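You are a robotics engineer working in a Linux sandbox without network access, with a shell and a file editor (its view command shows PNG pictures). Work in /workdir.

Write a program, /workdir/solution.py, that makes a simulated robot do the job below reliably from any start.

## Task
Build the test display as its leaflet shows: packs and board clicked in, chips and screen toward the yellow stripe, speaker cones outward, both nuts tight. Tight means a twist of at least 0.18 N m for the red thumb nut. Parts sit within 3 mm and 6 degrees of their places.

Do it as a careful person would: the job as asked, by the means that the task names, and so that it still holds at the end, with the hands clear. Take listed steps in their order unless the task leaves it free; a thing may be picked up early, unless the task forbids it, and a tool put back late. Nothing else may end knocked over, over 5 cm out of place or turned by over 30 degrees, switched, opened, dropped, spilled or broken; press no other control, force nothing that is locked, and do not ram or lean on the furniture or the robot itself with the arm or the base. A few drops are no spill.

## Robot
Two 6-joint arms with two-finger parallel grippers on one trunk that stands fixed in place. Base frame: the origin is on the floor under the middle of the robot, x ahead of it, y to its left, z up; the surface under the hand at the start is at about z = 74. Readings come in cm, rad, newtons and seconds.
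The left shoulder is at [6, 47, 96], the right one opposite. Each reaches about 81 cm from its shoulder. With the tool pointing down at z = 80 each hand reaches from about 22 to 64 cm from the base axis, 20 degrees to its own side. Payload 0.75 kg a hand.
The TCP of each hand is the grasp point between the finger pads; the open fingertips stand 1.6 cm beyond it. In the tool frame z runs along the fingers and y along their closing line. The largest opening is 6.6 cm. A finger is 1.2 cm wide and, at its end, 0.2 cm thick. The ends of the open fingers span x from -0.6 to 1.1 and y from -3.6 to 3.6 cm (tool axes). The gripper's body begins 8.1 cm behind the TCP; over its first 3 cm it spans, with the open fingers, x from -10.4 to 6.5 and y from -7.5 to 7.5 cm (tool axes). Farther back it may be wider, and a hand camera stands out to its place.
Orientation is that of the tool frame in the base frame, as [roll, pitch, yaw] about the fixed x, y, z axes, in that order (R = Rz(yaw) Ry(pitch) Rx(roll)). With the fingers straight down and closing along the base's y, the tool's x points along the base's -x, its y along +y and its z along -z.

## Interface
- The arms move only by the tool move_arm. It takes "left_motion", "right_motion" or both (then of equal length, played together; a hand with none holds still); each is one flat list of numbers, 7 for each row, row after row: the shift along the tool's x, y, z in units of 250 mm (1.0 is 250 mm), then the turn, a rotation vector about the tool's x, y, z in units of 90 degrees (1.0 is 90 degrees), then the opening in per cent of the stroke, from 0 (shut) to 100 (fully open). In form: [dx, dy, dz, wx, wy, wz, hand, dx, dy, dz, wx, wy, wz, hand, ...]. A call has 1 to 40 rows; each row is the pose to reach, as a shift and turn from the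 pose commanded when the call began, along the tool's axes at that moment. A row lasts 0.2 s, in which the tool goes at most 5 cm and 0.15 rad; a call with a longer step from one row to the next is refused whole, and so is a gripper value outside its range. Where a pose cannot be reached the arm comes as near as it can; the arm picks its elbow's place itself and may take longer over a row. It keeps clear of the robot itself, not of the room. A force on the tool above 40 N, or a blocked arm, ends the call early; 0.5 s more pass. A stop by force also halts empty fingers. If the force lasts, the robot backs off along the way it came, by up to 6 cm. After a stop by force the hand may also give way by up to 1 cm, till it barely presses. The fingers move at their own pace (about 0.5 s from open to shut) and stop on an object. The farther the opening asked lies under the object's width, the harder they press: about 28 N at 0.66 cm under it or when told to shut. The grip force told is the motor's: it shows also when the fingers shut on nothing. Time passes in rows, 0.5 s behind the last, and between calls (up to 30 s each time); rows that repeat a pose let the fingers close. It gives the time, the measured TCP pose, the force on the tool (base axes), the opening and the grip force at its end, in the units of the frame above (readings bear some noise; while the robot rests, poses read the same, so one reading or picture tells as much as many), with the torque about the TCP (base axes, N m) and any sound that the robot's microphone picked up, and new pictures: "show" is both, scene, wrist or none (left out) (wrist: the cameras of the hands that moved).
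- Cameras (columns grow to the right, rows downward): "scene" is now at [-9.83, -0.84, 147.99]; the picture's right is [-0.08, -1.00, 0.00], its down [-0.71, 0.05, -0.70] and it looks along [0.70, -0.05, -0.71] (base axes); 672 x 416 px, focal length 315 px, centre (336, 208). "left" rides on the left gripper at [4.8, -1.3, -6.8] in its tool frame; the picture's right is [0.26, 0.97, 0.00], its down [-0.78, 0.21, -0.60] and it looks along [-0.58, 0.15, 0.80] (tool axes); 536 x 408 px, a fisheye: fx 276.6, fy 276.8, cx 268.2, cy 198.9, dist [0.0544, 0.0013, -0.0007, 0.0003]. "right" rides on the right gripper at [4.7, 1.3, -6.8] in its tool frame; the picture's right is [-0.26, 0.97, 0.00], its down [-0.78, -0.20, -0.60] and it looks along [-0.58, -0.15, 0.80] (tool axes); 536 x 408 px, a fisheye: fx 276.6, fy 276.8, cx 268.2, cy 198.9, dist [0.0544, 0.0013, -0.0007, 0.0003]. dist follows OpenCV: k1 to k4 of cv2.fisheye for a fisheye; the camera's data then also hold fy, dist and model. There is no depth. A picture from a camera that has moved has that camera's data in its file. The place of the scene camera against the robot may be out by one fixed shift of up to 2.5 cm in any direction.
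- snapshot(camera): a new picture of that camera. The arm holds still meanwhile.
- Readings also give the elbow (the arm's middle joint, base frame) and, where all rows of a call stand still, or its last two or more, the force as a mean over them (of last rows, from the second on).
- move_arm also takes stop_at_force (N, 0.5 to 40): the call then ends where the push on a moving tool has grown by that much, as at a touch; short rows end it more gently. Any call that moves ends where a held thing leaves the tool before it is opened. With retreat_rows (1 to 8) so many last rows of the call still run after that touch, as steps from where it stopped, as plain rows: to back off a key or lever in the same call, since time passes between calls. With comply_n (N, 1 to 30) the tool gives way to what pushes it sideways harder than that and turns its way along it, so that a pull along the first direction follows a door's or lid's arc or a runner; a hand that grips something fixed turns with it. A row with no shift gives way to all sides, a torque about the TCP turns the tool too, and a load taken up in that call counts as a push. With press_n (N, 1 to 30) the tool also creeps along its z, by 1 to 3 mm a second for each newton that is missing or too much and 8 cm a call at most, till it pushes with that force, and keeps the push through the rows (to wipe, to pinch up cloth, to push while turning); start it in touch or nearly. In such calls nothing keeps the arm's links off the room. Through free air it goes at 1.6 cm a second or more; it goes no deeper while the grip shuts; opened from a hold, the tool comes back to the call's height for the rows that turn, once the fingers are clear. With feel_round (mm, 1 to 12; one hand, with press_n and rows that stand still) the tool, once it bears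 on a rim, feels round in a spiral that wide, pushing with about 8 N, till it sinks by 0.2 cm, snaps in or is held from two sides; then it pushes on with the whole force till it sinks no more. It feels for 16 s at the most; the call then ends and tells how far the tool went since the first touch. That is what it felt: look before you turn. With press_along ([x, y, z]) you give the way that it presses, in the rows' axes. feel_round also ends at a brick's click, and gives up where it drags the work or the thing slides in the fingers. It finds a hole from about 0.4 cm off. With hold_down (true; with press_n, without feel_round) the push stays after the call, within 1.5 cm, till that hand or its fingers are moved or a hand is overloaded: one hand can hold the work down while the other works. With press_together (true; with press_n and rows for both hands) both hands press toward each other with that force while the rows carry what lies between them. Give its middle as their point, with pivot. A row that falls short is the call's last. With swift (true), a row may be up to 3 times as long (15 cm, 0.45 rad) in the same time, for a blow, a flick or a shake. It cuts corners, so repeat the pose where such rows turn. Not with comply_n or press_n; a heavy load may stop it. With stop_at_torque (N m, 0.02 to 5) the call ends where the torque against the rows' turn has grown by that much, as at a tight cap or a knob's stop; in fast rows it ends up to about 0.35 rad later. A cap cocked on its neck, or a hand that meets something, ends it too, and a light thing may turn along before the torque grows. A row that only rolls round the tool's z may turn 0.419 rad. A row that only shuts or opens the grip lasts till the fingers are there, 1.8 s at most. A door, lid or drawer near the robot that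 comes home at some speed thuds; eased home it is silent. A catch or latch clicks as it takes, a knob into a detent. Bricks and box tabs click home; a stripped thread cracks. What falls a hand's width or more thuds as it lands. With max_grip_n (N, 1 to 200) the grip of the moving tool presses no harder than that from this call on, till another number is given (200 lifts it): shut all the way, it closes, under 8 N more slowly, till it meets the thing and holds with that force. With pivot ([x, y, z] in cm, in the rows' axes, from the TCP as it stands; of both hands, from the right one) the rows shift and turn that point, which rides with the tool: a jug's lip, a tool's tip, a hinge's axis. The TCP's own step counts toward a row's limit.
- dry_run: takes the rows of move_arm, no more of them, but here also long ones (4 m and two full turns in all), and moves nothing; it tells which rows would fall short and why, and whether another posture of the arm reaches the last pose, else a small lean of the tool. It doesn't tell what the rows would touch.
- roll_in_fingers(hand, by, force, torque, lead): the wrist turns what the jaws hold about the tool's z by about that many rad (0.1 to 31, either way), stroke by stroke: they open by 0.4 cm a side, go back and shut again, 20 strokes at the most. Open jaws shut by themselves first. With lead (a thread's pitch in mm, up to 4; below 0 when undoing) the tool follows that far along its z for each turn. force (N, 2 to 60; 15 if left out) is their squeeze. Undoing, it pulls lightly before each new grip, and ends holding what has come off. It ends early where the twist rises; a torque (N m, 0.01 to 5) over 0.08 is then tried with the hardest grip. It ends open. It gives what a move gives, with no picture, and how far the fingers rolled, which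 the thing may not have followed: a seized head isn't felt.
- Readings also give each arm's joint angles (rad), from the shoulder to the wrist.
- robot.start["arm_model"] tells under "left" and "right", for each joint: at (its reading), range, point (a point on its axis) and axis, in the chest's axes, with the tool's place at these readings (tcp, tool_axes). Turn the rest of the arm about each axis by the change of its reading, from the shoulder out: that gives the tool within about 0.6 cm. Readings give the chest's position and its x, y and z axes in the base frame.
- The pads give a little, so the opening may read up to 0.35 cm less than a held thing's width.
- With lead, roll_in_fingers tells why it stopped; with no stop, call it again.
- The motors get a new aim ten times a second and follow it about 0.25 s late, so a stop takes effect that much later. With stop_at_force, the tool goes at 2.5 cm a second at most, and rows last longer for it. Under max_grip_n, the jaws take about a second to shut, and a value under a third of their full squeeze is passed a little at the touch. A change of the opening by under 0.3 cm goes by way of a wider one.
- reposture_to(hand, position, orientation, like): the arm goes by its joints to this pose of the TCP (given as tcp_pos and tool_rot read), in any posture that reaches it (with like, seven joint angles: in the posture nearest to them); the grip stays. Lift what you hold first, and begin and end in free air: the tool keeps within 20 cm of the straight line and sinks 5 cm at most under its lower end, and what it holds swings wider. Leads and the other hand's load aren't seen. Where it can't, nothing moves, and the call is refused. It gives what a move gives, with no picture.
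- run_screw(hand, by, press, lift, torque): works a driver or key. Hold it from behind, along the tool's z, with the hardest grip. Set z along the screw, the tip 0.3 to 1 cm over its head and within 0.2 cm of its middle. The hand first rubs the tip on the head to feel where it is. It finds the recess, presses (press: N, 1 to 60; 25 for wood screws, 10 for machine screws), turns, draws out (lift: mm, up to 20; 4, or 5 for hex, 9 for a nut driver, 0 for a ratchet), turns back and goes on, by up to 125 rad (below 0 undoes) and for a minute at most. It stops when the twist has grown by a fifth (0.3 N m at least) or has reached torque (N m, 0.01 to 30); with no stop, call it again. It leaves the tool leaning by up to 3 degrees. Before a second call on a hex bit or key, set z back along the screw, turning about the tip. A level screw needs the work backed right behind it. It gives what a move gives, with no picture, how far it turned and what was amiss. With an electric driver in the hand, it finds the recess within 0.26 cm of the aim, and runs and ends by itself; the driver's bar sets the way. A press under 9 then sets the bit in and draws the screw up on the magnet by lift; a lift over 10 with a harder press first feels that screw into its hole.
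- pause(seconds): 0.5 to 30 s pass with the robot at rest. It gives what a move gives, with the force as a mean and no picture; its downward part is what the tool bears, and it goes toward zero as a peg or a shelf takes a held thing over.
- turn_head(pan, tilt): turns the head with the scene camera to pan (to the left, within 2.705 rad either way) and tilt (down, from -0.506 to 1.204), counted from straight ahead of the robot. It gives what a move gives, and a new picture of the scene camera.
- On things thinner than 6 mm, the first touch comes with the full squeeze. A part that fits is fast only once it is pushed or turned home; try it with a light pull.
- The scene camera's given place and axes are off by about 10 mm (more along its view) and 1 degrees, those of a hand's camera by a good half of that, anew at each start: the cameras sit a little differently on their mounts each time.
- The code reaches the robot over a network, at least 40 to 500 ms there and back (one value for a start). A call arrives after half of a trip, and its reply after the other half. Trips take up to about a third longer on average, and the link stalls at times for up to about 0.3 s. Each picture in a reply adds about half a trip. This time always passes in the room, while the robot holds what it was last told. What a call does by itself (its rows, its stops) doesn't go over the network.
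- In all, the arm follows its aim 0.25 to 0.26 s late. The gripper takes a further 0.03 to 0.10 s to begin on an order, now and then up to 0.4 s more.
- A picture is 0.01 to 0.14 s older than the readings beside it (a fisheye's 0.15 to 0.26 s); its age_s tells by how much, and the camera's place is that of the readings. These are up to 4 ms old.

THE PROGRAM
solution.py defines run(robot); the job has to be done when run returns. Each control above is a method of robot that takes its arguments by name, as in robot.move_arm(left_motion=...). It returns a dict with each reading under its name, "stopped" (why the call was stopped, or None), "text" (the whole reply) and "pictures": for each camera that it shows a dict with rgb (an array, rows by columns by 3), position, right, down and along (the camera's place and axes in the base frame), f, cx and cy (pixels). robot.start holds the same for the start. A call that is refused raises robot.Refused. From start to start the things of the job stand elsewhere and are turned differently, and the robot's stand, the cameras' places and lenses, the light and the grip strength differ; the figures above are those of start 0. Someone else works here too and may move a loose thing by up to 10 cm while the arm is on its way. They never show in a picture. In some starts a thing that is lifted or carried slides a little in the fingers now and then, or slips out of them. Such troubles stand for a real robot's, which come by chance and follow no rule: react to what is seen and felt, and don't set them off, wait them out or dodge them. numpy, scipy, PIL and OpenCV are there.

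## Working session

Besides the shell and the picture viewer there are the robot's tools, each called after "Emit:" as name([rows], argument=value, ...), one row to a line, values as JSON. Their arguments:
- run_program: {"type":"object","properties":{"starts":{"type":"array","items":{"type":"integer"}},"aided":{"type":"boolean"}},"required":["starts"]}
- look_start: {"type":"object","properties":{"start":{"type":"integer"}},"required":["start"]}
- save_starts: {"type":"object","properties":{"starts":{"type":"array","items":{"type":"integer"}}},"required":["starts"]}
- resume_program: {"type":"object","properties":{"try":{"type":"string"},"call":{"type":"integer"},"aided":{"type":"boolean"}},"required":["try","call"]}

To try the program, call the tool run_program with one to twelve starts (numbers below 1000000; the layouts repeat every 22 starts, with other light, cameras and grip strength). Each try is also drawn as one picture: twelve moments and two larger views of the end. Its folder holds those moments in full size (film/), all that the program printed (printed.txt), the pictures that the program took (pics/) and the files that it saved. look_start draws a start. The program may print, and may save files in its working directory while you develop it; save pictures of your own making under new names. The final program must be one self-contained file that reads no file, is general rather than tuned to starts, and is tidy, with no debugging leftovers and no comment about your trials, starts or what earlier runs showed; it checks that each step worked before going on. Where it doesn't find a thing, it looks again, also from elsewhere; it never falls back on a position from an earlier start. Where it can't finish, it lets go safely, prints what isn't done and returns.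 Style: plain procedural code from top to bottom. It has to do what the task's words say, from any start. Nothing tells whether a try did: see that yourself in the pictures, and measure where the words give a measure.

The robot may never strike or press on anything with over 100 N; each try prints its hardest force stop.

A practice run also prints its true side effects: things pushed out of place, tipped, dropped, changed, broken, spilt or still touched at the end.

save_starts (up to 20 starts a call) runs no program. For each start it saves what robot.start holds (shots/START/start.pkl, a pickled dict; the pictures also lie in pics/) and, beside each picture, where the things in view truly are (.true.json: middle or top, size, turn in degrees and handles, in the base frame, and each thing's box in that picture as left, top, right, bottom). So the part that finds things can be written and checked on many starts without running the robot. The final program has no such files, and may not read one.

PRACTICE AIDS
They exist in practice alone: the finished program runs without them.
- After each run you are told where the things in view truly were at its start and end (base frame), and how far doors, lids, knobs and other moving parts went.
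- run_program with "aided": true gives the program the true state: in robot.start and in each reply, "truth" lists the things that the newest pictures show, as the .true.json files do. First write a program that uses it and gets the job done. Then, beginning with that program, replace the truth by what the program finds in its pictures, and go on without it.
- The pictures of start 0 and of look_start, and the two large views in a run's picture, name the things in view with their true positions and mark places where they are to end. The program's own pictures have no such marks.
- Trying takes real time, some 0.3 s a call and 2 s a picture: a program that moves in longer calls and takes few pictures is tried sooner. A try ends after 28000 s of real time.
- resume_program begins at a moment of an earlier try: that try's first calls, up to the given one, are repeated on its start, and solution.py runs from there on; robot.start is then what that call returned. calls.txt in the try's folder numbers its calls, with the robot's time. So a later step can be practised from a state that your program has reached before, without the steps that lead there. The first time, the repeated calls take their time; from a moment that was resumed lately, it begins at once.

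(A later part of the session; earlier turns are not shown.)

```bash
cd /workdir; cat src/k_skills.py; cat src/i_look.py
```

```text
# ----------------------------------------------------------------------------------------------
# Taking a part
# ----------------------------------------------------------------------------------------------
def doubt_grip(job, arm, slide, pivot):
    """The pads centre a part and square it; it may only have slid along them and turned between them."""
    attend(job, arm.held, freedom([slide, 0.015, slide], [0.35, pivot * (0.4 if arm.held.name == "nut" else 1), 0.25]), PAD)


def way_up(T):
    """The direction nearest to straight up in which a tool at T can leave a part between its fingers."""
    return unit(EZ - T[2, 1] * T[:3, 1])


def spot_part(job, arm, part):
    """Measures a part from the side before it is taken; tells whether it was seen."""
    if lean(part.T) > 12 * DEG:
        ways = freedom(0.3, 5)
    else:
        ways = freedom([0.45, 0.45, 0.1], {"nut": [5, 5, 0.1], "pack": [0.7, 0.7, 5]}.get(part.name, [0.5, 2, 3]), part.T)
    for rank in range(2):
        if look_at(job, arm, part, middle(part), (45, 60), rank=rank):
            attend(job, part, ways, middle(part))
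            if measure(job, take_view(job, arm), part, 0.38):
                return True
    return False


def take(job, move):
    arm, grip, part, kind = move.arm, move.grip, move.part, KINDS[move.part.name]

    def above(height):
        return pose(way_up(part.T @ grip.loose) * height) @ part.T @ grip.loose

    park(job, other_arm(job, arm))
    require(spot_part(job, arm, part), f"the {part.name} is not where it was")
    reach = apply(part.T, part.shape.outline)[:, 2].max() - apply(above(0), PAD)[2] + 1.5
    travel(job, arm, above(reach + 1.8), 100)
    loosen(job, PART, freedom([0.06, 0.06, 0.03], 0.3))
    require(measure(job, take_view(job, arm), part, 0.3), f"the {part.name} is not where it was")
    room = room_for(job, hand_thing(arm, above(0), grip.width + 0.7), [part, part.home], 1.0)
    arm.opening = (grip.width + np.clip(0.5 + room, 0.7, 1.3)) / 0.066
    glide(job, arm, above(reach), step=0.6, hold=1)
    require(settle(job, arm, above(reach), tolerance=0.15, height=0.4), f"the hand does not get over the {part.name}")
    glide(job, arm, above(0), step=0.6)
    require(settle(job, arm, above(0), tolerance=0.12, height=0.15), f"the hand does not get round the {part.name}")
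    set_fingers(job, arm, 0, 4)
    if part.name == "board" and arm.width > grip.width + 0.04:  # the fingertip is on the chip
        set_fingers(job, arm, 1.0)
        glide(job, arm, shift(z=0.25) @ tool_of(arm), step=0.1, hold=1)
        set_fingers(job, arm, 0, 4)
    slip = gap(inv(grip.loose), inv(tool_of(arm)) @ part.T)
    trace("gripped", arm.width, slip * [10, 10, 10, 57, 57, 57])
    require(abs(arm.width - grip.width + 0.08) < 0.35, f"the grip on the {part.name} is amiss")
    arm.held, arm.grip, part.home = part, nudge(inv(grip.T), slip * [1, 0, 1, 0, 1, 0]), None
    glide(job, arm, shift(z=move.start.rise + 0.3) @ tool_of(arm), step=0.6)
    trace("lifted", arm.width)
    require(abs(arm.width - grip.width + 0.08) < 0.3, f"the {part.name} slipped out")


def bring(job, arm, place, rank=0):
    """Carries the part to a place on the base, and sets the other hand's camera to watch it there."""
    T = job.base.T @ place
    if not rank:
        travel(job, arm, shift(z=1.6) @ T @ inv(arm.grip))
    lower = [hand_thing(arm, shift(z=z) @ T @ inv(arm.grip), 6.6) for z in (4, 0, -4, -KINDS[arm.held.name].drop)]
    require(look_at(job, other_arm(job, arm), arm.held, T[:3, 3], (25, 40), lower, rank), "no place to watch from")


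def check_held(job, arm, slide, pivot, over_base):
    """Measures the base and the held part with both hands' cameras; tells whether the part was seen."""
    doubt_grip(job, arm, slide, pivot)
    watched, own = take_view(job, other_arm(job, arm)), take_view(job, arm)
    based = measure(job, watched, job.base)
    place_view(job, own)
    if not (measure(job, own, job.base) | based) and over_base:
        jostle_base(job, 0.6, 3.0)
        place_view(job, watched)
        require(measure(job, watched, job.base), "the base is not where it was")
    place_view(job, watched)
    seen = measure(job, watched, arm.held, 0.38)
    place_view(job, own)
    return (arm.held.name in ("nut", "lid") and measure(job, own, arm.held, 0.38)) or seen


def let_go(job, arm, width):
    part = arm.held
    set_fingers(job, arm, min(width + 0.7, 6.6))
    arm.held = job.part = None
    rise = apply(part.T, part.shape.outline)[:, 2].max() - apply(tool_of(arm), PAD)[2] + 4.0
    glide(job, arm, pose(way_up(tool_of(arm)) * rise) @ tool_of(arm), step=0.7)


# ----------------------------------------------------------------------------------------------
# Putting a part in
# ----------------------------------------------------------------------------------------------
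def bear(job, arm, point, steps):
    """Leads the held part through steps of (pose, force at a point of it, small slide), a row for each."""
    joints, loads = [], []
    for T, force, slide in steps:
        q, at = joints_for(arm, T @ inv(arm.grip)), apply(T, point)
        joints.append(q + fine_step(arm, q, at, slide + np.zeros(3)))
        loads.append(load_for(arm, q, at, force + np.zeros(3)))
    return follow(job, arm, joints, loads, hold=1)


def shares(count):
    return np.linspace(0, 1, count + 1)[1:]


def off_seat(part, goal, point=(0, 0, 0)):
    """How far a point of the part is from its seat, in the seat's axes."""
    return apply(inv(goal) @ part.T, point) - point


def hover(job, arm, place, point, tolerance=0.08):
    """Holds the part at a place on the base, measuring until it is known to be there."""
    def goal():
        return job.base.T @ place @ inv(arm.grip)

    slide, pivot, misses = 0.25, 3.0, 0
    glide(job, arm, goal(), step=0.5, hold=1)
    for attempt in range(5):
        settle(job, arm, goal(), apply(arm.grip, point), 0.3, 0.4)
        before = arm.grip
        if not check_held(job, arm, slide, pivot, np.all(np.abs(place[:2, 3]) < (5, 9))):
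            slide, pivot, misses = 0.7, 9.0, misses + 1
            require(misses < 3, f"the {arm.held.name} is not seen in the hand")
            if misses == 2:
                bring(job, arm, place, 1)
            continue
        trace("hover", attempt, off_seat(arm.held, job.base.T @ place, point) * 10, "grip", gap(before, arm.grip) * [10, 10, 10, 57, 57, 57])
        slide, pivot = 0.1, 1.0
        if norm(off_seat(arm.held, job.base.T @ place, point)) < 0.7 and norm(gap(before, arm.grip)[3:]) < 3 * DEG:
            break
    return settle(job, arm, goal(), apply(arm.grip, point), tolerance, 0.3)


def enter_by_corner(job, arm, seat, corner):
    """Dips the low corner of the leaning part in, draws it into the seat's corner and stands the part up there."""
    part, kind = arm.held, KINDS[arm.held.name]
    foot, inset = np.r_[kind.foot * corner, 0], np.r_[kind.inset * corner, 0]

    def at(depth, inward, leaning, twist=0.0):
        return job.base.T @ seat @ corner_pose(kind, corner, depth, inward, leaning, twist)

    if not hover(job, arm, seat @ hover_pose(kind, corner), foot):
        return False
    trace("hovering", Corner(job, arm, seat, foot, corner))
    axes = (job.base.T @ seat)[:3, :3]
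    pull, slide = axes @ np.r_[kind.pull * corner, 0], axes @ inset
    bear(job, arm, foot, [(at(-0.5 + 0.75 * s, 1, 1), 0, 0) for s in shares(5)])
    trace("touched", Corner(job, arm, seat, foot, corner))
    bear(job, arm, foot, [(at(0.25 + 0.25 * s, 1, 1), pull * s, slide * min(2 * s, 1)) for s in shares(10)])
    trace("drawn", Corner(job, arm, seat, foot, corner))
    more = axes @ np.r_[kind.pull * corner * (off_seat(part, job.base.T @ seat, foot)[:2] * corner < -0.13), 0]
    if more.any():
        bear(job, arm, foot, [(at(0.5 - 0.2 * np.sin(np.pi * s), 1, 1), pull + more * np.sin(2.4 * s), slide) for s in shares(10)])
        trace("redrawn", Corner(job, arm, seat, foot, corner))
    bear(job, arm, foot, [(at(0.5, 1 - s, 1 - s), pull * (1 - 0.3 * s) + more * 0.6 * (1 - s) - EZ * s, slide * (1 - s)) for s in shares(10)])
    trace("upright", Corner(job, arm, seat, foot, corner))
    deep = min(kind.drop, 1.2)
    bear(job, arm, foot, [(at(0.5 + (deep - 0.5) * s, 0, 0, kind.wiggle * np.sin(4 * np.pi * s)),
                           pull * 0.7 * (1 - s) - EZ * (1 + 2 * s * (deep == kind.drop)), 0) for s in shares(12)])
    trace("sunk", Corner(job, arm, seat, foot, corner))
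    return off_seat(part, job.base.T @ seat)[2] < kind.drop - deep + 0.28


def enter_on_rods(job, arm, seat):
    """Lowers the part over the rods' pointed ends, trying again where it lands beside them."""
    part, kind = arm.held, KINDS[arm.held.name]
    seat = seat @ shift(z=(PLAIN_ROD_TOP - ROD_TOP) * (seat[0, 3] * seat[1, 3] > 1))

    def move_to(height, count):
        off = gap(part.T, job.base.T @ seat @ shift(z=kind.drop + height))
        step, early = (fine_step(arm, arm.q, part.T[:3, 3], off[:3] * [k, k, 1 - k], off[5] * k) for k in (0, 1))
        follow(job, arm, [arm.aim + step * s + early * min(3 * s, 1) for s in shares(count)], hold=1)

    if not hover(job, arm, seat @ hover_pose(kind, None), np.zeros(3)):
        return False
    for peck in range(3):
        trace("hovering", off_seat(part, job.base.T @ seat) * 10 - [0, 0, kind.drop * 10], gap(job.base.T @ seat, part.T)[3:] / DEG)
        move_to(-0.8, 7)
        trace("sunk", off_seat(part, job.base.T @ seat) * 10 - [0, 0, kind.drop * 10], gap(job.base.T @ seat, part.T)[3:] / DEG)
        if off_seat(part, job.base.T @ seat)[2] < kind.drop - 0.45:
            return True
        move_to(0.6, 3)
    return False


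def slide_home(job, arm, seat):
    """Lowers the part along its guides, stage by stage; tells whether it got to the bottom."""
    part, goal, stuck = arm.held, job.base.T @ seat, 0
    while stuck < 3:
        height = off_seat(part, goal)[2]
        low = max(height - 2.8, 0)
        wiggle = KINDS[part.name].wiggle * stuck
        bear(job, arm, np.zeros(3), [(goal @ pose((0, 0, height + (low - height) * s), rot(EZ * wiggle * DEG * np.sin(4 * np.pi * s))),
                                      -EZ * 2.5 * s * (low == 0), 0) for s in shares(12 if stuck else 7)])
        trace("slid", off_seat(part, goal) * 10, gap(goal, part.T)[3:] / DEG, arm.width)
        if low == 0 and off_seat(part, goal)[2] < 0.27:
            return True
        stuck += off_seat(part, goal)[2] > low + (0.8 if low else 0)
    return off_seat(part, goal)[2] < 0.6


def has_clicked(job):
    return job.heard.count("snap") > job.heard.count("pop")


def click_home(job, arm, seat):
    """Presses ever harder till the part is heard to snap in."""
    goal, last = job.base.T @ seat, 3.0
    for force in (8.0, 13.0, 18.0, 24.0):
        bear(job, arm, np.zeros(3), [(goal, -EZ * (last + (force - last) * s), 0) for s in shares(3)])
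        trace("pressed", force, off_seat(arm.held, goal) * 10, gap(goal, arm.held.T)[3:] / DEG, arm.width)
        last = force
        if has_clicked(job):
            break
    bear(job, arm, np.zeros(3), [(goal, -EZ * last * (1 - s), 0) for s in shares(3)])
    return has_clicked(job)


def put_in(job, move):
    """Seats the held part, trying again from above where it does not go in."""
    arm, kind, seat = move.arm, KINDS[move.part.name], move.goal.place
    corner = corner_for(job, arm, move.goal)
    bring(job, arm, seat @ hover_pose(kind, corner))
    for dither in (0, 0, 0.12, -0.24, 0.36, -0.48, 0.24):
        job.heard, arm.grip = "", shift(y=dither) @ arm.grip
        done = enter_on_rods(job, arm, seat) if kind.foot is None else enter_by_corner(job, arm, seat, corner)
        if done or has_clicked(job):
            done = click_home(job, arm, seat) if move.part.name in CLICKING else slide_home(job, arm, seat @ shift(z=move.goal.short))
        jostle_base(job, 0.08, 0.5)
        trace("ATTEMPT", move.part.name, dither, done)
        if done:
            return
        glide(job, arm, shift(z=kind.drop + 1.2 - off_seat(move.part, job.base.T @ seat)[2]) @ tool_of(arm), step=0.5)
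    raise RuntimeError(f"the {move.part.name} does not go in")


def set_down(job, arm, place):
    """Lowers the held part till it bears lightly on what is under it; tells whether that is at the place."""
    bring(job, arm, shift(z=1.5) @ place)
    hover(job, arm, shift(z=1.5) @ place, np.zeros(3), 0.4)
    T = job.base.T @ place
    glide(job, arm, shift(z=0.6) @ T @ inv(arm.grip), step=0.5)
    bear(job, arm, np.zeros(3), [(shift(z=0.6 - 0.6 * s) @ T, -EZ * 1.5 * s, 0) for s in shares(6)])
    trace("set down", off_seat(arm.held, T) * 10, gap(T, arm.held.T)[3:] / DEG)
    return norm(off_seat(arm.held, T)) < 0.6


def sits_right(job, arm, part, place, watched=True):
    """Checks that the part that was let go is in its place, from other viewpoints too if it does not seem so."""
    jostle_base(job, 0.08, 0.4)
    for rank in range(3):
        part.T, seen = job.base.T @ place, False
        attend(job, part, freedom([0.15, 0.15, 0.3], 1.5), middle(part))
        if rank:
            look_at(job, arm, part, middle(part), (30, 50), rank=rank - 1)
        for camera in [other_arm(job, arm)] * (watched and not rank) + [arm]:
            view = take_view(job, camera)
            measure(job, view, job.base)
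            seen |= measure(job, view, part, 0.35)
        off = gap(job.base.T @ place @ pose(part.shape.middle), part.T @ pose(part.shape.middle))
        trace("RELEASED", seen, off * [10, 10, 10, 57, 57, 57], "base", job.base.T[:2, 3], heading(job.base.T) / DEG)
        job.part = None
        park(job, other_arm(job, arm))
        if seen and norm(off[:3]) < 0.29 and norm(off[3:]) < 5 * DEG:
            part.T = job.base.T @ place
            return True
    return False


# ----------------------------------------------------------------------------------------------
# Looking with the hands' cameras
# ----------------------------------------------------------------------------------------------
BACKDROP = shape([box((-50, 50), (-50, 50), (30, 31), GREY, False), box((-31, -30), (-50, 50), (-50, 50), GREY, False)])


def place_view(job, view, T=None):
    """Puts a hand camera's view, and the hands that show in it, where the tool is, or at the tool pose T."""
    arm, other = view.arm, other_arm(job, view.arm)
    T, width = (tool_of(arm), round(arm.width, 2)) if T is None else (T, 6.6)
    view.T, view.hands = T @ mount_of(arm), [thing("fingers", form, T) for form in finger_shapes(width)]
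    view.hands.append(hand_thing(other, tool_of(other), other.width))


def take_view(job, arm):
    view = make_view(order(job, "snapshot", camera=arm.name)["pictures"][arm.name])
    view.arm = arm
    place_view(job, view)
    return view


def in_the_way(job, view, wanted):
    return [t for t in job.things if not among(t, wanted)] + view.hands + [view.table]


def fit_in(job, view, wanted, ways, pivot, riders=(), search=4):
    result = fit(view, wanted, in_the_way(job, view, wanted), ways, pivot, riders, search)
    show(job, view, wanted, result)
    return result


def learn_mount(job, view):
    """Refines the camera's mount from the outline of the empty fingers."""
    response, ways = doubt_in_view(job, view.arm, view.arm)
    tips, behind = view.hands[0], thing("backdrop", BACKDROP, tool_of(view.arm))
    result = fit(view, [tips], [behind], ways, tips.T[:3, 3], search=6)
    trace("mount", view.arm.name, result.score, result.count, ways @ result.values * [10, 10, 10, 57, 57, 57])
    if result.score > 0.55:
        learn(job, response, ways, result, 60)
    place_view(job, view)


def measure(job, view, item, least=0.42):
    """Learns from where the base, or the part being worked on, shows in a view; tells whether it was seen."""
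    response, ways = doubt_in_view(job, view.arm, item)
    wanted, riders = group_of(job, item), []
    if item is job.base:
        wanted = [t for t in wanted if t.name != "post" and t is not job.part]
        riders = [t for t in job.things if not among(t, wanted) and not holder_of(job, t)] + [view.table]
    starts = [t.T for t in wanted + riders]
    result = fit_in(job, view, wanted, ways, item.T[:3, 3], riders, 6 if norm(ways[:3]) > 0.4 else 3)
    for t, T in zip(wanted + riders, starts):
        t.T = T
    seen = result.score > least and result.count > (100 if item is job.base else 15)
    trace("measure", item.name, view.arm.name, result.score, int(result.count), ways @ result.values * [10, 10, 10, 57, 57, 57], "" if seen else "UNSEEN")
    if seen:
        learn(job, response, ways, result, 120 if item is job.base else 25)
        place_view(job, view)
    return seen


def viewpoint(arm, target, distance, swing, dip):
    """The tool's pose with the camera looking at the target, from the shoulder's side but for the swing."""
    azimuth = np.arctan2(*(target - SHOULDER[arm.name])[1::-1]) + swing * DEG * SIDE[arm.name]
    along = rot(EZ * azimuth) @ rot(EY * dip * DEG) @ EX
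    right = rot(EZ * azimuth) @ EY
    return pose(target - along * distance, np.column_stack([right, np.cross(along, right), along])) @ inv(mount_of(arm))


def is_open(job, arm, T, avoid):
    hand = hand_thing(arm, T, 6.6)
    return strain(arm, T) < 3 and room_for(job, hand, arm=arm) >= 2.5 and all(distance_between(hand, t, 4.0) >= 4.0 for t in avoid)


def look_from(job, arm, target, distance, swing, dip):
    """Brings the camera to the free viewpoint that comes nearest to the wish; tells whether there was one."""
    wishes = itertools.product((0, 3, 6, 10, 15), (0, 15, -15, 30, -30), (0, 8, -8, 16, -16, 25))
    for further, aside, steeper in sorted(wishes, key=lambda w: (w[0] / 5) ** 2 + (w[1] / 20) ** 2 + (w[2] / 10) ** 2):
        T = viewpoint(arm, np.asarray(target, float), distance + further, swing + aside, min(dip + steeper, 88))
        if is_open(job, arm, T, ()):
            travel(job, arm, T, 100)
            return True
    return False


def look_at(job, arm, item, target, dips, avoid=(), rank=0):
    """Brings the camera to where it sees the most of a thing (with rank: to another such place); tells whether it could."""
    view, rated = Record(**vars(arm.lens), arm=arm), []
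    for swing, dip in itertools.product(range(-45, 46, 15), dips):
        poses = (viewpoint(arm, target, distance, swing, dip) for distance in (21, 24, 28, 34, 42, 50))
        T = next((T for T in poses if is_open(job, arm, T, avoid)), None)
        if T is not None:
            place_view(job, view, T)
            seen = edge_marks(view, [item], in_the_way(job, view, [item])).weight.sum()
            rated.append((seen / (1 + 0.1 * strain(arm, T) + (swing / 100) ** 2), T))
    rated.sort(key=lambda r: -r[0])
    if rated:
        travel(job, arm, rated[min(3 * rank, len(rated) - 1)][1], 100)
    return bool(rated)


def park(job, arm):
    s = SIDE[arm.name]
    T = tool_pose((24, -s * 36, 103), s * 25 * DEG, 10 * DEG)
    if norm(gap(tool_of(arm), T)[:3]) > 4:
        travel(job, arm, T, None if arm.held else 100)


def nearest_arm(job, point):
    return min((arm for arm in job.arms.values() if not arm.held), key=lambda arm: norm(point - SHOULDER[arm.name]))


def calibrate(job, arm):
    """Learns the arm's errors from views of the base; tells whether enough of them were good."""
    good = 0
    for distance, swing, dip in ((32, -25, 50), (27, 25, 65), (27, 0, 35), (25, -45, 65), (28, 40, 45), (30, -10, 60), (36, 10, 50)):
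        if good < 4 and look_from(job, arm, apply(job.base.T, (0, 0, 5)), distance, swing, dip):
            view = take_view(job, arm)
            if good < 2:
                learn_mount(job, view)
            before = job.base.T[:3, 3]
            good += measure(job, view, job.base)
            shift_all(job, job.base.T[:3, 3] - before)
    return good >= 3


def shift_all(job, step):
    """Corrects the scene camera's place, and with it all that was seen from there but the base."""
    job.scene_shift = job.scene_shift + step
    for item in job.things:
        if not among(item, group_of(job, job.base)):
            item.T = pose(step) @ item.T
```

```bash
cd /workdir; cat src/a_geom.py src/b_solid.py src/c_parts.py
```

```text
"""Builds the test display: packs, board, posts, speaker plates, back wall, screen, lid, nuts."""
import functools
import itertools
from types import SimpleNamespace as Record

import cv2
import numpy as np
from scipy.spatial import ConvexHull
from scipy.spatial.transform import Rotation

# ----------------------------------------------------------------------------------------------
# Poses: 4 x 4 matrices, lengths in cm, angles in rad
# ----------------------------------------------------------------------------------------------
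DEG = np.pi / 180
EX, EY, EZ = np.eye(3)


def rot(vector):
    return cv2.Rodrigues(np.asarray(vector, float).reshape(3))[0]


def rotvec(R):
    return Rotation.from_matrix(R[:3, :3]).as_rotvec()


def pose(p=(0, 0, 0), R=None):
    T = np.eye(4)
    T[:3, 3] = p
    if R is not None:
        T[:3, :3] = R
    return T


def shift(x=0.0, y=0.0, z=0.0):
    return pose((x, y, z))


def turn(axis, angle):
    return pose(R=rot(np.asarray(axis, float) * angle))


def inv(T):
    return np.linalg.inv(T)


def apply(T, points):
    return np.asarray(points, float) @ T[:3, :3].T + T[:3, 3]


def nudge(T, step):
    """T shifted by step[:3] and turned by step[3:] about its own origin, both in the outer axes."""
    return pose(T[:3, 3] + step[:3], rot(step[3:]) @ T[:3, :3])


def gap(A, B):
    """The step that nudges A to B."""
    return np.r_[B[:3, 3] - A[:3, 3], rotvec(B[:3, :3] @ A[:3, :3].T)]


def blend(A, B, share):
    return nudge(A, gap(A, B) * share)


def norm(v):
    return float(np.linalg.norm(v))


def unit(v):
    v = np.asarray(v, float)
    return v / np.maximum(np.linalg.norm(v, axis=-1, keepdims=True), 1e-12)


def wrap(angle, period=2 * np.pi):
    return (angle + period / 2) % period - period / 2


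def heading(T):
    """The turn of a pose about the vertical, read from its y axis."""
    return float(np.arctan2(-T[0, 1], T[1, 1]))


def lean(T):
    return float(np.arccos(np.clip(T[2, 2], -1, 1)))


# ----------------------------------------------------------------------------------------------
# Arm kinematics. Joints: waist, shoulder, elbow, forearm roll, wrist pitch, wrist roll
# ----------------------------------------------------------------------------------------------
HANDS = ("left", "right")
SIDE = {"left": -1.0, "right": 1.0}
SHOULDER = {"left": np.array([6.01, 47.0, 96.01]), "right": np.array([6.01, -47.0, 96.01])}
UPPER_ARM, FOREARM, HAND_LENGTH, ELBOW_BEND = 30.58, 30.0, 19.97, 0.196
JOINT_LOW = np.array([-3.05, -1.81, 0.035, -3.05, -1.83, -3.05])
JOINT_HIGH = np.array([3.05, 1.22, 3.10, 3.05, 2.19, 3.05])
DOWN = np.diag([-1.0, 1.0, -1.0])


def forward(hand, q):
    """The tool's pose at joint angles q, and each joint's point and axis."""
    s = SIDE[hand]
    R0 = rot(EZ * s * q[0])
    elbow = SHOULDER[hand] + R0 @ rot(EY * (q[1] + ELBOW_BEND)) @ EZ * UPPER_ARM
    R2 = R0 @ rot(EY * (q[1] + q[2]))
    wrist = elbow + R2[:, 2] * FOREARM
    R3 = R2 @ rot(EZ * s * q[3])
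    R = R3 @ rot(EY * q[4]) @ rot(EZ * s * q[5])
    points = np.array([SHOULDER[hand], SHOULDER[hand], elbow, wrist, wrist, wrist])
    axes = np.array([s * EZ, R0[:, 1], R0[:, 1], s * R2[:, 2], R3[:, 1], s * R[:, 2]])
    return pose(wrist + R[:, 2] * HAND_LENGTH, R), points, axes


def jacobian(hand, q):
    T, points, axes = forward(hand, q)
    return np.vstack([np.cross(axes, T[:3, 3] - points).T, axes.T])


def inverse(hand, T):
    """Joint angles for a tool pose or a stack of them, elbow up; out of reach the arm is given stretched."""
    s = SIDE[hand]
    x, y, z = (T[..., :3, 3] - T[..., :3, 2] * HAND_LENGTH - SHOULDER[hand]).T
    azimuth = np.arctan2(y, x)
    bend = np.arccos(np.clip((x * x + y * y + z * z - UPPER_ARM ** 2 - FOREARM ** 2) / (2 * UPPER_ARM * FOREARM), -1, 1))
    upper = np.arctan2(np.hypot(x, y), z) - np.arctan2(FOREARM * np.sin(bend), UPPER_ARM + FOREARM * np.cos(bend))
    M = Rotation.from_euler("ZY", np.array([azimuth, upper + bend]).T).inv().as_matrix() @ T[..., :3, :3]
    return np.array([s * azimuth, upper - ELBOW_BEND, bend + ELBOW_BEND, s * np.arctan2(M[..., 1, 2], M[..., 0, 2]),
                     np.arccos(np.clip(M[..., 2, 2], -1, 1)), s * np.arctan2(M[..., 2, 1], -M[..., 2, 0])]).T


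def read_pose(reply, hand):
    return pose(reply[hand + "_tcp_pos"], Rotation.from_euler("xyz", reply[hand + "_tool_rot"]).as_matrix())


# ----------------------------------------------------------------------------------------------
# Shapes made of convex solids
# ----------------------------------------------------------------------------------------------
def solid(points, colour, edged=True):
    """The convex hull of the points, with its faces and edges."""
    points = np.asarray(points, float)
    hull = ConvexHull(points)
    planes, face = np.unique(np.round(hull.equations, 5) + 0.0, axis=0, return_inverse=True)
    face, edges = face.ravel(), []
    for i, corners in enumerate(hull.simplices):
        for k, j in enumerate(hull.neighbors[i]):
            if edged and j > i and face[i] != face[j]:
                a, b = np.delete(corners, k)
                edges.append(np.r_[points[a], points[b], planes[face[i], :3], planes[face[j], :3]])
    return Record(points=points, planes=planes, edges=np.array(edges).reshape(-1, 12), colour=np.array(colour, float))


def box(xs, ys, zs, colour, edged=True):
    return solid(list(itertools.product(xs, ys, zs)), colour, edged)


def both(half, middle=0.0):
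    return middle - half, middle + half


def disc(x, y, rings, colour, sides=12, edged=True):
    """A body of revolution about a vertical axis, from (radius, height) pairs."""
    turns = np.arange(sides) * 2 * np.pi / sides
    return solid([(x + r * np.cos(a), y + r * np.sin(a), z) for r, z in rings for a in turns], colour, edged)


def face_disc(y, z, radius, xs, colour, sides=24):
    turns = np.arange(sides) * 2 * np.pi / sides
    return solid([(x, y + radius * np.cos(a), z + radius * np.sin(a)) for x in xs for a in turns], colour)


def frame(xs, ys, inner_xs, inner_ys, zs, colour):
    return [box((xs[0], inner_xs[0]), ys, zs, colour), box((inner_xs[1], xs[1]), ys, zs, colour),
            box(inner_xs, (ys[0], inner_ys[0]), zs, colour), box(inner_xs, (inner_ys[1], ys[1]), zs, colour)]


def pocketed(xs, ys, zs, pockets, colour):
    """A plate with rectangular pockets (xs, ys) right through it, cut into strips."""
    cuts, solids = sorted({*ys, *(y for _, pys in pockets for y in pys)}), []
    for y0, y1 in zip(cuts, cuts[1:]):
        inside = sorted(pxs for pxs, pys in pockets if pys[0] <= y0 and y1 <= pys[1])
        stops = [xs[0], *(x for pxs in inside for x in pxs), xs[1]]
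        solids += [box(stops[i:i + 2], (y0, y1), zs, colour) for i in range(0, len(stops), 2)]
    return solids


def rounded(xs, ys, radius, zs, colour):
    cuts = ((0, radius), (0.3 * radius, 0.3 * radius), (radius, 0))
    return solid([(x + sx * a, y + sy * b, z) for x, sx in zip(xs, (1, -1)) for y, sy in zip(ys, (1, -1))
                  for a, b in cuts for z in zs], colour)


def edge_points(solids, spacing):
    edges = np.vstack([s.edges for s in solids])
    return np.vstack([np.linspace(e[:3], e[3:6], int(norm(e[3:6] - e[:3]) / spacing) + 2) for e in edges])


def shape(solids, bulk=None):
    """A shape as it looks (solids) and as the hands must keep clear of it (bulk: boxes, or its whole outline)."""
    points = np.vstack([s.points for s in solids])
    low, high = points.min(0), points.max(0)
    bulk = np.array([np.c_[low, high]] if bulk is None else bulk, float)
    return Record(solids=solids, low=low, high=high, middle=(low + high) / 2, radius=norm(high - low) / 2,
                  edges=np.vstack([s.edges for s in solids]), bulk=bulk,
                  outline=edge_points([box(*b, (0, 0, 0)) for b in bulk], 0.4))


def thing(name, form, T, home=None):
    """home: the rack, tray or base that the thing stands in."""
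    return Record(name=name, shape=form, T=T, home=home)


def among(item, things):
    return any(item is other for other in things)


def middle(item):
    return apply(item.T, item.shape.middle)


def carry_along(group, T):
    """Puts the group's first thing at T; the others keep their places on it."""
    move = T @ inv(group[0].T)
    for item in group:
        item.T = move @ item.T


def cast(origin, rays, things):
    """What the rays meet first: distance, index of the thing, colour and normal of the face."""
    nearness, owner = np.zeros(len(rays)), np.full(len(rays), -1)
    colour, normal = np.zeros((len(rays), 3)), np.zeros((len(rays), 3))
    for index, item in enumerate(things):
        R, form = item.T[:3, :3], item.shape
        eye, local = (origin - item.T[:3, 3]) @ R, rays @ R
        local[np.abs(local) < 1e-9] = 1e-9
        low, high = (form.low - 1e-3 - eye) / local, (form.high + 1e-3 - eye) / local
        far = np.maximum(low, high).min(1)
        chosen = np.flatnonzero((np.minimum(low, high).max(1) < far) & (far > 0))
        if not len(chosen):
            continue
        local = local[chosen].T
        for s in form.solids:
            height = s.planes[:, :3] @ eye + s.planes[:, 3]
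            front = height > 0
            if not front.any():
                continue
            closeness = (s.planes[:, :3] / -np.where(np.abs(height) < 1e-9, -1e-9, height)[:, None]) @ local
            entry = closeness[front].min(0)
            hit = np.flatnonzero(entry > np.maximum(closeness[~front].max(0, initial=0), nearness[chosen]))
            if len(hit):
                at = chosen[hit]
                nearness[at], owner[at], colour[at] = entry[hit], index, s.colour
                normal[at] = s.planes[front, :3][closeness[front][:, hit].argmin(0)] @ R.T
    return 1 / np.maximum(nearness, 1e-4), owner, colour, normal



# ----------------------------------------------------------------------------------------------
# The kit. Each frame has its origin under the middle, x toward the back and y along the length
# ----------------------------------------------------------------------------------------------
GREY, DARK, SLATE, GLASS, BLACK = (172, 172, 178), (70, 70, 72), (55, 55, 58), (50, 50, 50), (22, 22, 24)
WHITE, CREAM, ALU, STEEL = (225, 222, 205), (225, 218, 198), (190, 190, 188), (150, 150, 150)
YELLOW, GOLD, ORANGE, RED = (225, 190, 50), (230, 190, 110), (200, 130, 30), (205, 45, 40)
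GREEN, TEAL, BLUE, NAVY, SKY = (40, 95, 45), (30, 140, 145), (40, 90, 200), (20, 60, 110), (150, 185, 215)
TABLE_TOP = 74.0
RODS = [(a * 3.0, b * 6.8) for a in (1, -1) for b in (1, -1)]
ROD_TOP, PLAIN_ROD_TOP = 11.5, 10.7  # the rods at the front left and the back right are threaded and taller
POST_TOP = 9.7
NUT_LEVEL, THREAD, PITCH = 10.12, 0.57, 0.095  # a tight nut's height, its way down the thread, and that of one turn


def base_shape():
    pockets = [(both(1.03, x), both(1.03, y)) for x, y in RODS] + [(both(1.03, 1.1), both(1.93, y)) for y in both(2.6)]
    solids = [box(both(5), both(8.8), (0, 1.2), DARK), box((-4.78, -4.17), both(5.43), (1.7, 1.71), YELLOW),
              box(both(0.11, -1.4), both(3), (1.7, 2.33), DARK)]
    solids += pocketed(both(4.9), both(8.7), (1.2, 1.696), pockets, DARK)
    solids += pocketed(both(4.9), both(8.7), (1.696, 1.7), pockets, GREY)
    solids += frame(both(0.4, -1.4), both(3.32), both(0.11, -1.4), both(3), (1.7, 2.38), WHITE)
    solids += [box(both(0.3, 1.1), both(0.25, y + k), (1.2, 1.25), GOLD) for y in both(2.6) for k in (-1, 0, 1)]
    rods = [(x, y, ROD_TOP if x * y < 0 else PLAIN_ROD_TOP) for x, y in RODS]
    solids += [disc(x, y, [(0.23, 1.2), (0.23, top - 0.2), (0.12, top)], STEEL) for x, y, top in rods]
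    return shape(solids, [(both(5), both(8.8), (0, 1.7)), (both(0.4, -1.4), both(3.3), (1.7, 2.4))]
                 + [(both(0.22, x), both(0.22, y), (1.7, top)) for x, y, top in rods])


def pack_shape():
    cuts = [(a, b, z) for a, b in ((0, 0.15), (0.15, 0), (0.045, 0.045)) for z in (0.9, 6.45)]
    cuts += [(0.045, 0.15, 6.555), (0.15, 0.045, 6.555), (0.15, 0.15, 6.6)]
    body = solid([(sx * (1 - a), sy * (1.89 - b), z) for sx in (-1, 1) for sy in (-1, 1) for a, b, z in cuts], BLUE)
    return shape([body, box(both(1), both(1.9), (0, 0.9), SLATE), box(both(1.01), both(1.3), (3.03, 5.07), WHITE)])


def board_shape():
    return shape([box(both(0.06), both(4.2), (0.65, 6.4), GREEN), box(both(0.06), both(2.95), (0, 0.65), GOLD),
                  box((-0.3, 0), both(1.2), (2.7, 5), SLATE), box((-0.3, 0), (-3.17, -2.19), (3.68, 4.66), SLATE)])


def post_shape():
    corners = [box((a * 0.32, a * 0.99), (b * 0.32, b * 0.99), (0, 8.5), ALU) for a in (-1, 1) for b in (-1, 1)]
    return shape(corners + [box(both(0.52), both(0.52), (0, 8.5), ALU), disc(0, 0, [(0.26, -0.005), (0.26, 8.505)], DARK)])


def speaker_shape():
    return shape([box(both(0.26), both(2.45), (0, 7.9), RED), face_disc(0, 4.45, 1.76, (-0.29, 0), SLATE),
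                  face_disc(0, 4.45, 0.98, (0, 0.93), ALU)],
                 [(both(0.27), both(2.45), (0, 7.9)), ((0, 0.93), both(1), both(1, 4.45))])


def wall_shape():
    return shape([box(both(0.26), both(6.23), (0, 7.9), TEAL)]
                 + [box(both(0.27), both(0.15, k * 0.697), (1.8, 6.2), SLATE) for k in range(-6, 7)])


def screen_shape():
    return shape([box(both(0.28), both(6.25), (0, 7.9), GLASS), box((-0.285, -0.28), both(5.56), (0.6, 7.55), NAVY, False),
                  box((-0.29, -0.28), both(2.08), (0.15, 0.55), GREY), box((0.28, 0.285), both(5.63), (0.4, 7.56), CREAM),
                  box((0.28, 0.29), both(1.46), (0.5, 2.57), ORANGE)])


def lid_shape():
    solids = [box(both(4.2), both(8), (0, 0.42), YELLOW), box(both(0.65), both(3.75), (1.9, 2.35), YELLOW)]
    solids += [box(both(0.65), (s * 2.65, s * 3.75), (0.42, 1.9), YELLOW) for s in (-1, 1)]
    solids += [disc(x, y, [(0.27, -0.005), (0.27, 0.425)], (120, 95, 30)) for x, y in RODS]
    return shape(solids, [(both(4.2), both(8), (0, 0.42)), (both(0.65), both(3.75), (0.42, 2.4))])


def nut_shape():
    return shape([disc(0, 0, [(1.31, 0.45), (1.31, 1.5)], RED, 24), disc(0, 0, [(0.5, 0), (0.5, 0.45)], RED),
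                  disc(0, 0, [(0.28, -0.005), (0.28, 1.505)], (60, 20, 20))],
                 [(both(a), both(b), (0, 1.5)) for a, b in ((1.28, 0.45), (0.45, 1.28), (0.98, 0.98))])


def rack_shape():
    slots = [(both(w, x), both(half, y), (0.6, 1.4)) for x, y, w, half in (
        (-10.5, 0, 0.6, 6.6), (-3.5, 0, 0.45, 3.3), (3.5, 4.1, 0.6, 2.8), (3.5, -4.1, 0.6, 2.8), (10.5, 0, 0.6, 6.6))]
    return shape([rounded(both(13), both(7.8), 0.6, (0, 0.6), CREAM)] + [box(*s, CREAM) for s in slots],
                 [(both(13), both(7.8), (0, 0.6))] + slots)


def tray_shape():
    rims = [s for y in both(3.6) for s in frame(both(1.3, -2.5), both(2.2, y), both(1.05, -2.5), both(1.95, y), (0.6, 1.1), CREAM)]
    return shape([rounded(both(13), both(7), 0.6, (0, 0.6), CREAM)] + rims,
                 [(both(13), both(7), (0, 0.6))] + [np.c_[s.points.min(0), s.points.max(0)] for s in rims])


def finger_solid(side, width, levels):
    return solid([(x, side * (width / 2 + y), z) for xs, ys, z in levels for x in xs for y in ys], BLACK)


SHAPES = {"base": base_shape(), "pack": pack_shape(), "board": board_shape(), "post": post_shape(),
          "speaker": speaker_shape(), "wall": wall_shape(), "screen": screen_shape(), "lid": lid_shape(),
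          "nut": nut_shape(), "rack": rack_shape(), "tray": tray_shape()}
# what the rack and the tray hold, and where
STOCK = {"rack": [("screen", -10.5, 0), ("board", -3.5, 0), ("speaker", 3.5, 4.1), ("speaker", 3.5, -4.1), ("wall", 10.5, 0)],
         "tray": [("post", x, y) for x in (5, 10.5) for y in (3.5, -3.5)]}
STOCK_LEVEL, LID_LEVEL = 0.6, 1.5
DECK = ((-20, 18), both(70), (70, 83.3))  # the robot's own, on which the arms stand
TABLE = shape([box((0, 90), both(90), (70, TABLE_TOP), SKY, False), box(*DECK, DARK, False)])
ROBOT = shape([box(*DECK, DARK)], [DECK] + [(both(9, 6), both(9, y), (83, 100)) for y in both(47)])
FINGER_TIP = [((-0.13, 0.88), (0, 0.14), 1.56), ((-1.41, 1.59), (0.35, 1.72), -2)]
FINGER_ROOT = [FINGER_TIP[1], ((-2.6, 2.2), (0.5, 3.2), -5.5), ((-2.4, 2.2), (0.5, 3.2), -8.1)]
FINGER_BULGE = [((1, 1.6), (0.35, 1.7), -1.8), ((1, 3.2), (0.5, 2.8), -4.3), ((1, 3.2), (0.5, 3.2), -6),
                ((1, 2.5), (0.5, 3.2), -8.1)]
PAD = np.array([0.33, 0.0, 1.0])


@functools.cache
def finger_shapes(width):
    """The fingers' tips, whose outline is known well, and the rest of them."""
    tips = shape([finger_solid(s, width, FINGER_TIP) for s in (-1, 1)])
    tips.edges = tips.edges[np.maximum(tips.edges[:, 2], tips.edges[:, 5]) > 0]
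    return tips, shape([finger_solid(s, width, levels) for s in (-1, 1) for levels in (FINGER_ROOT, FINGER_BULGE)])


@functools.cache
def hand_shape(hand, width):
    tips, roots = finger_shapes(width)
    body = [box((-3.2, 4.6), both(8.1), (-11.5, -7.6), BLACK), box((-10.4, 0), both(3), (-14, -9.3), BLACK),
            box((3.3, 6.5), both(1.5, SIDE[hand] * 1.3), (-10, -6), BLACK), box((-4, 4.5), both(4), (-24, -11), BLACK)]
    whole = shape(tips.solids + roots.solids + body)
    whole.outline = np.vstack([edge_points(tips.solids, 0.3), edge_points(roots.solids + body, 0.8)])
    return whole
```

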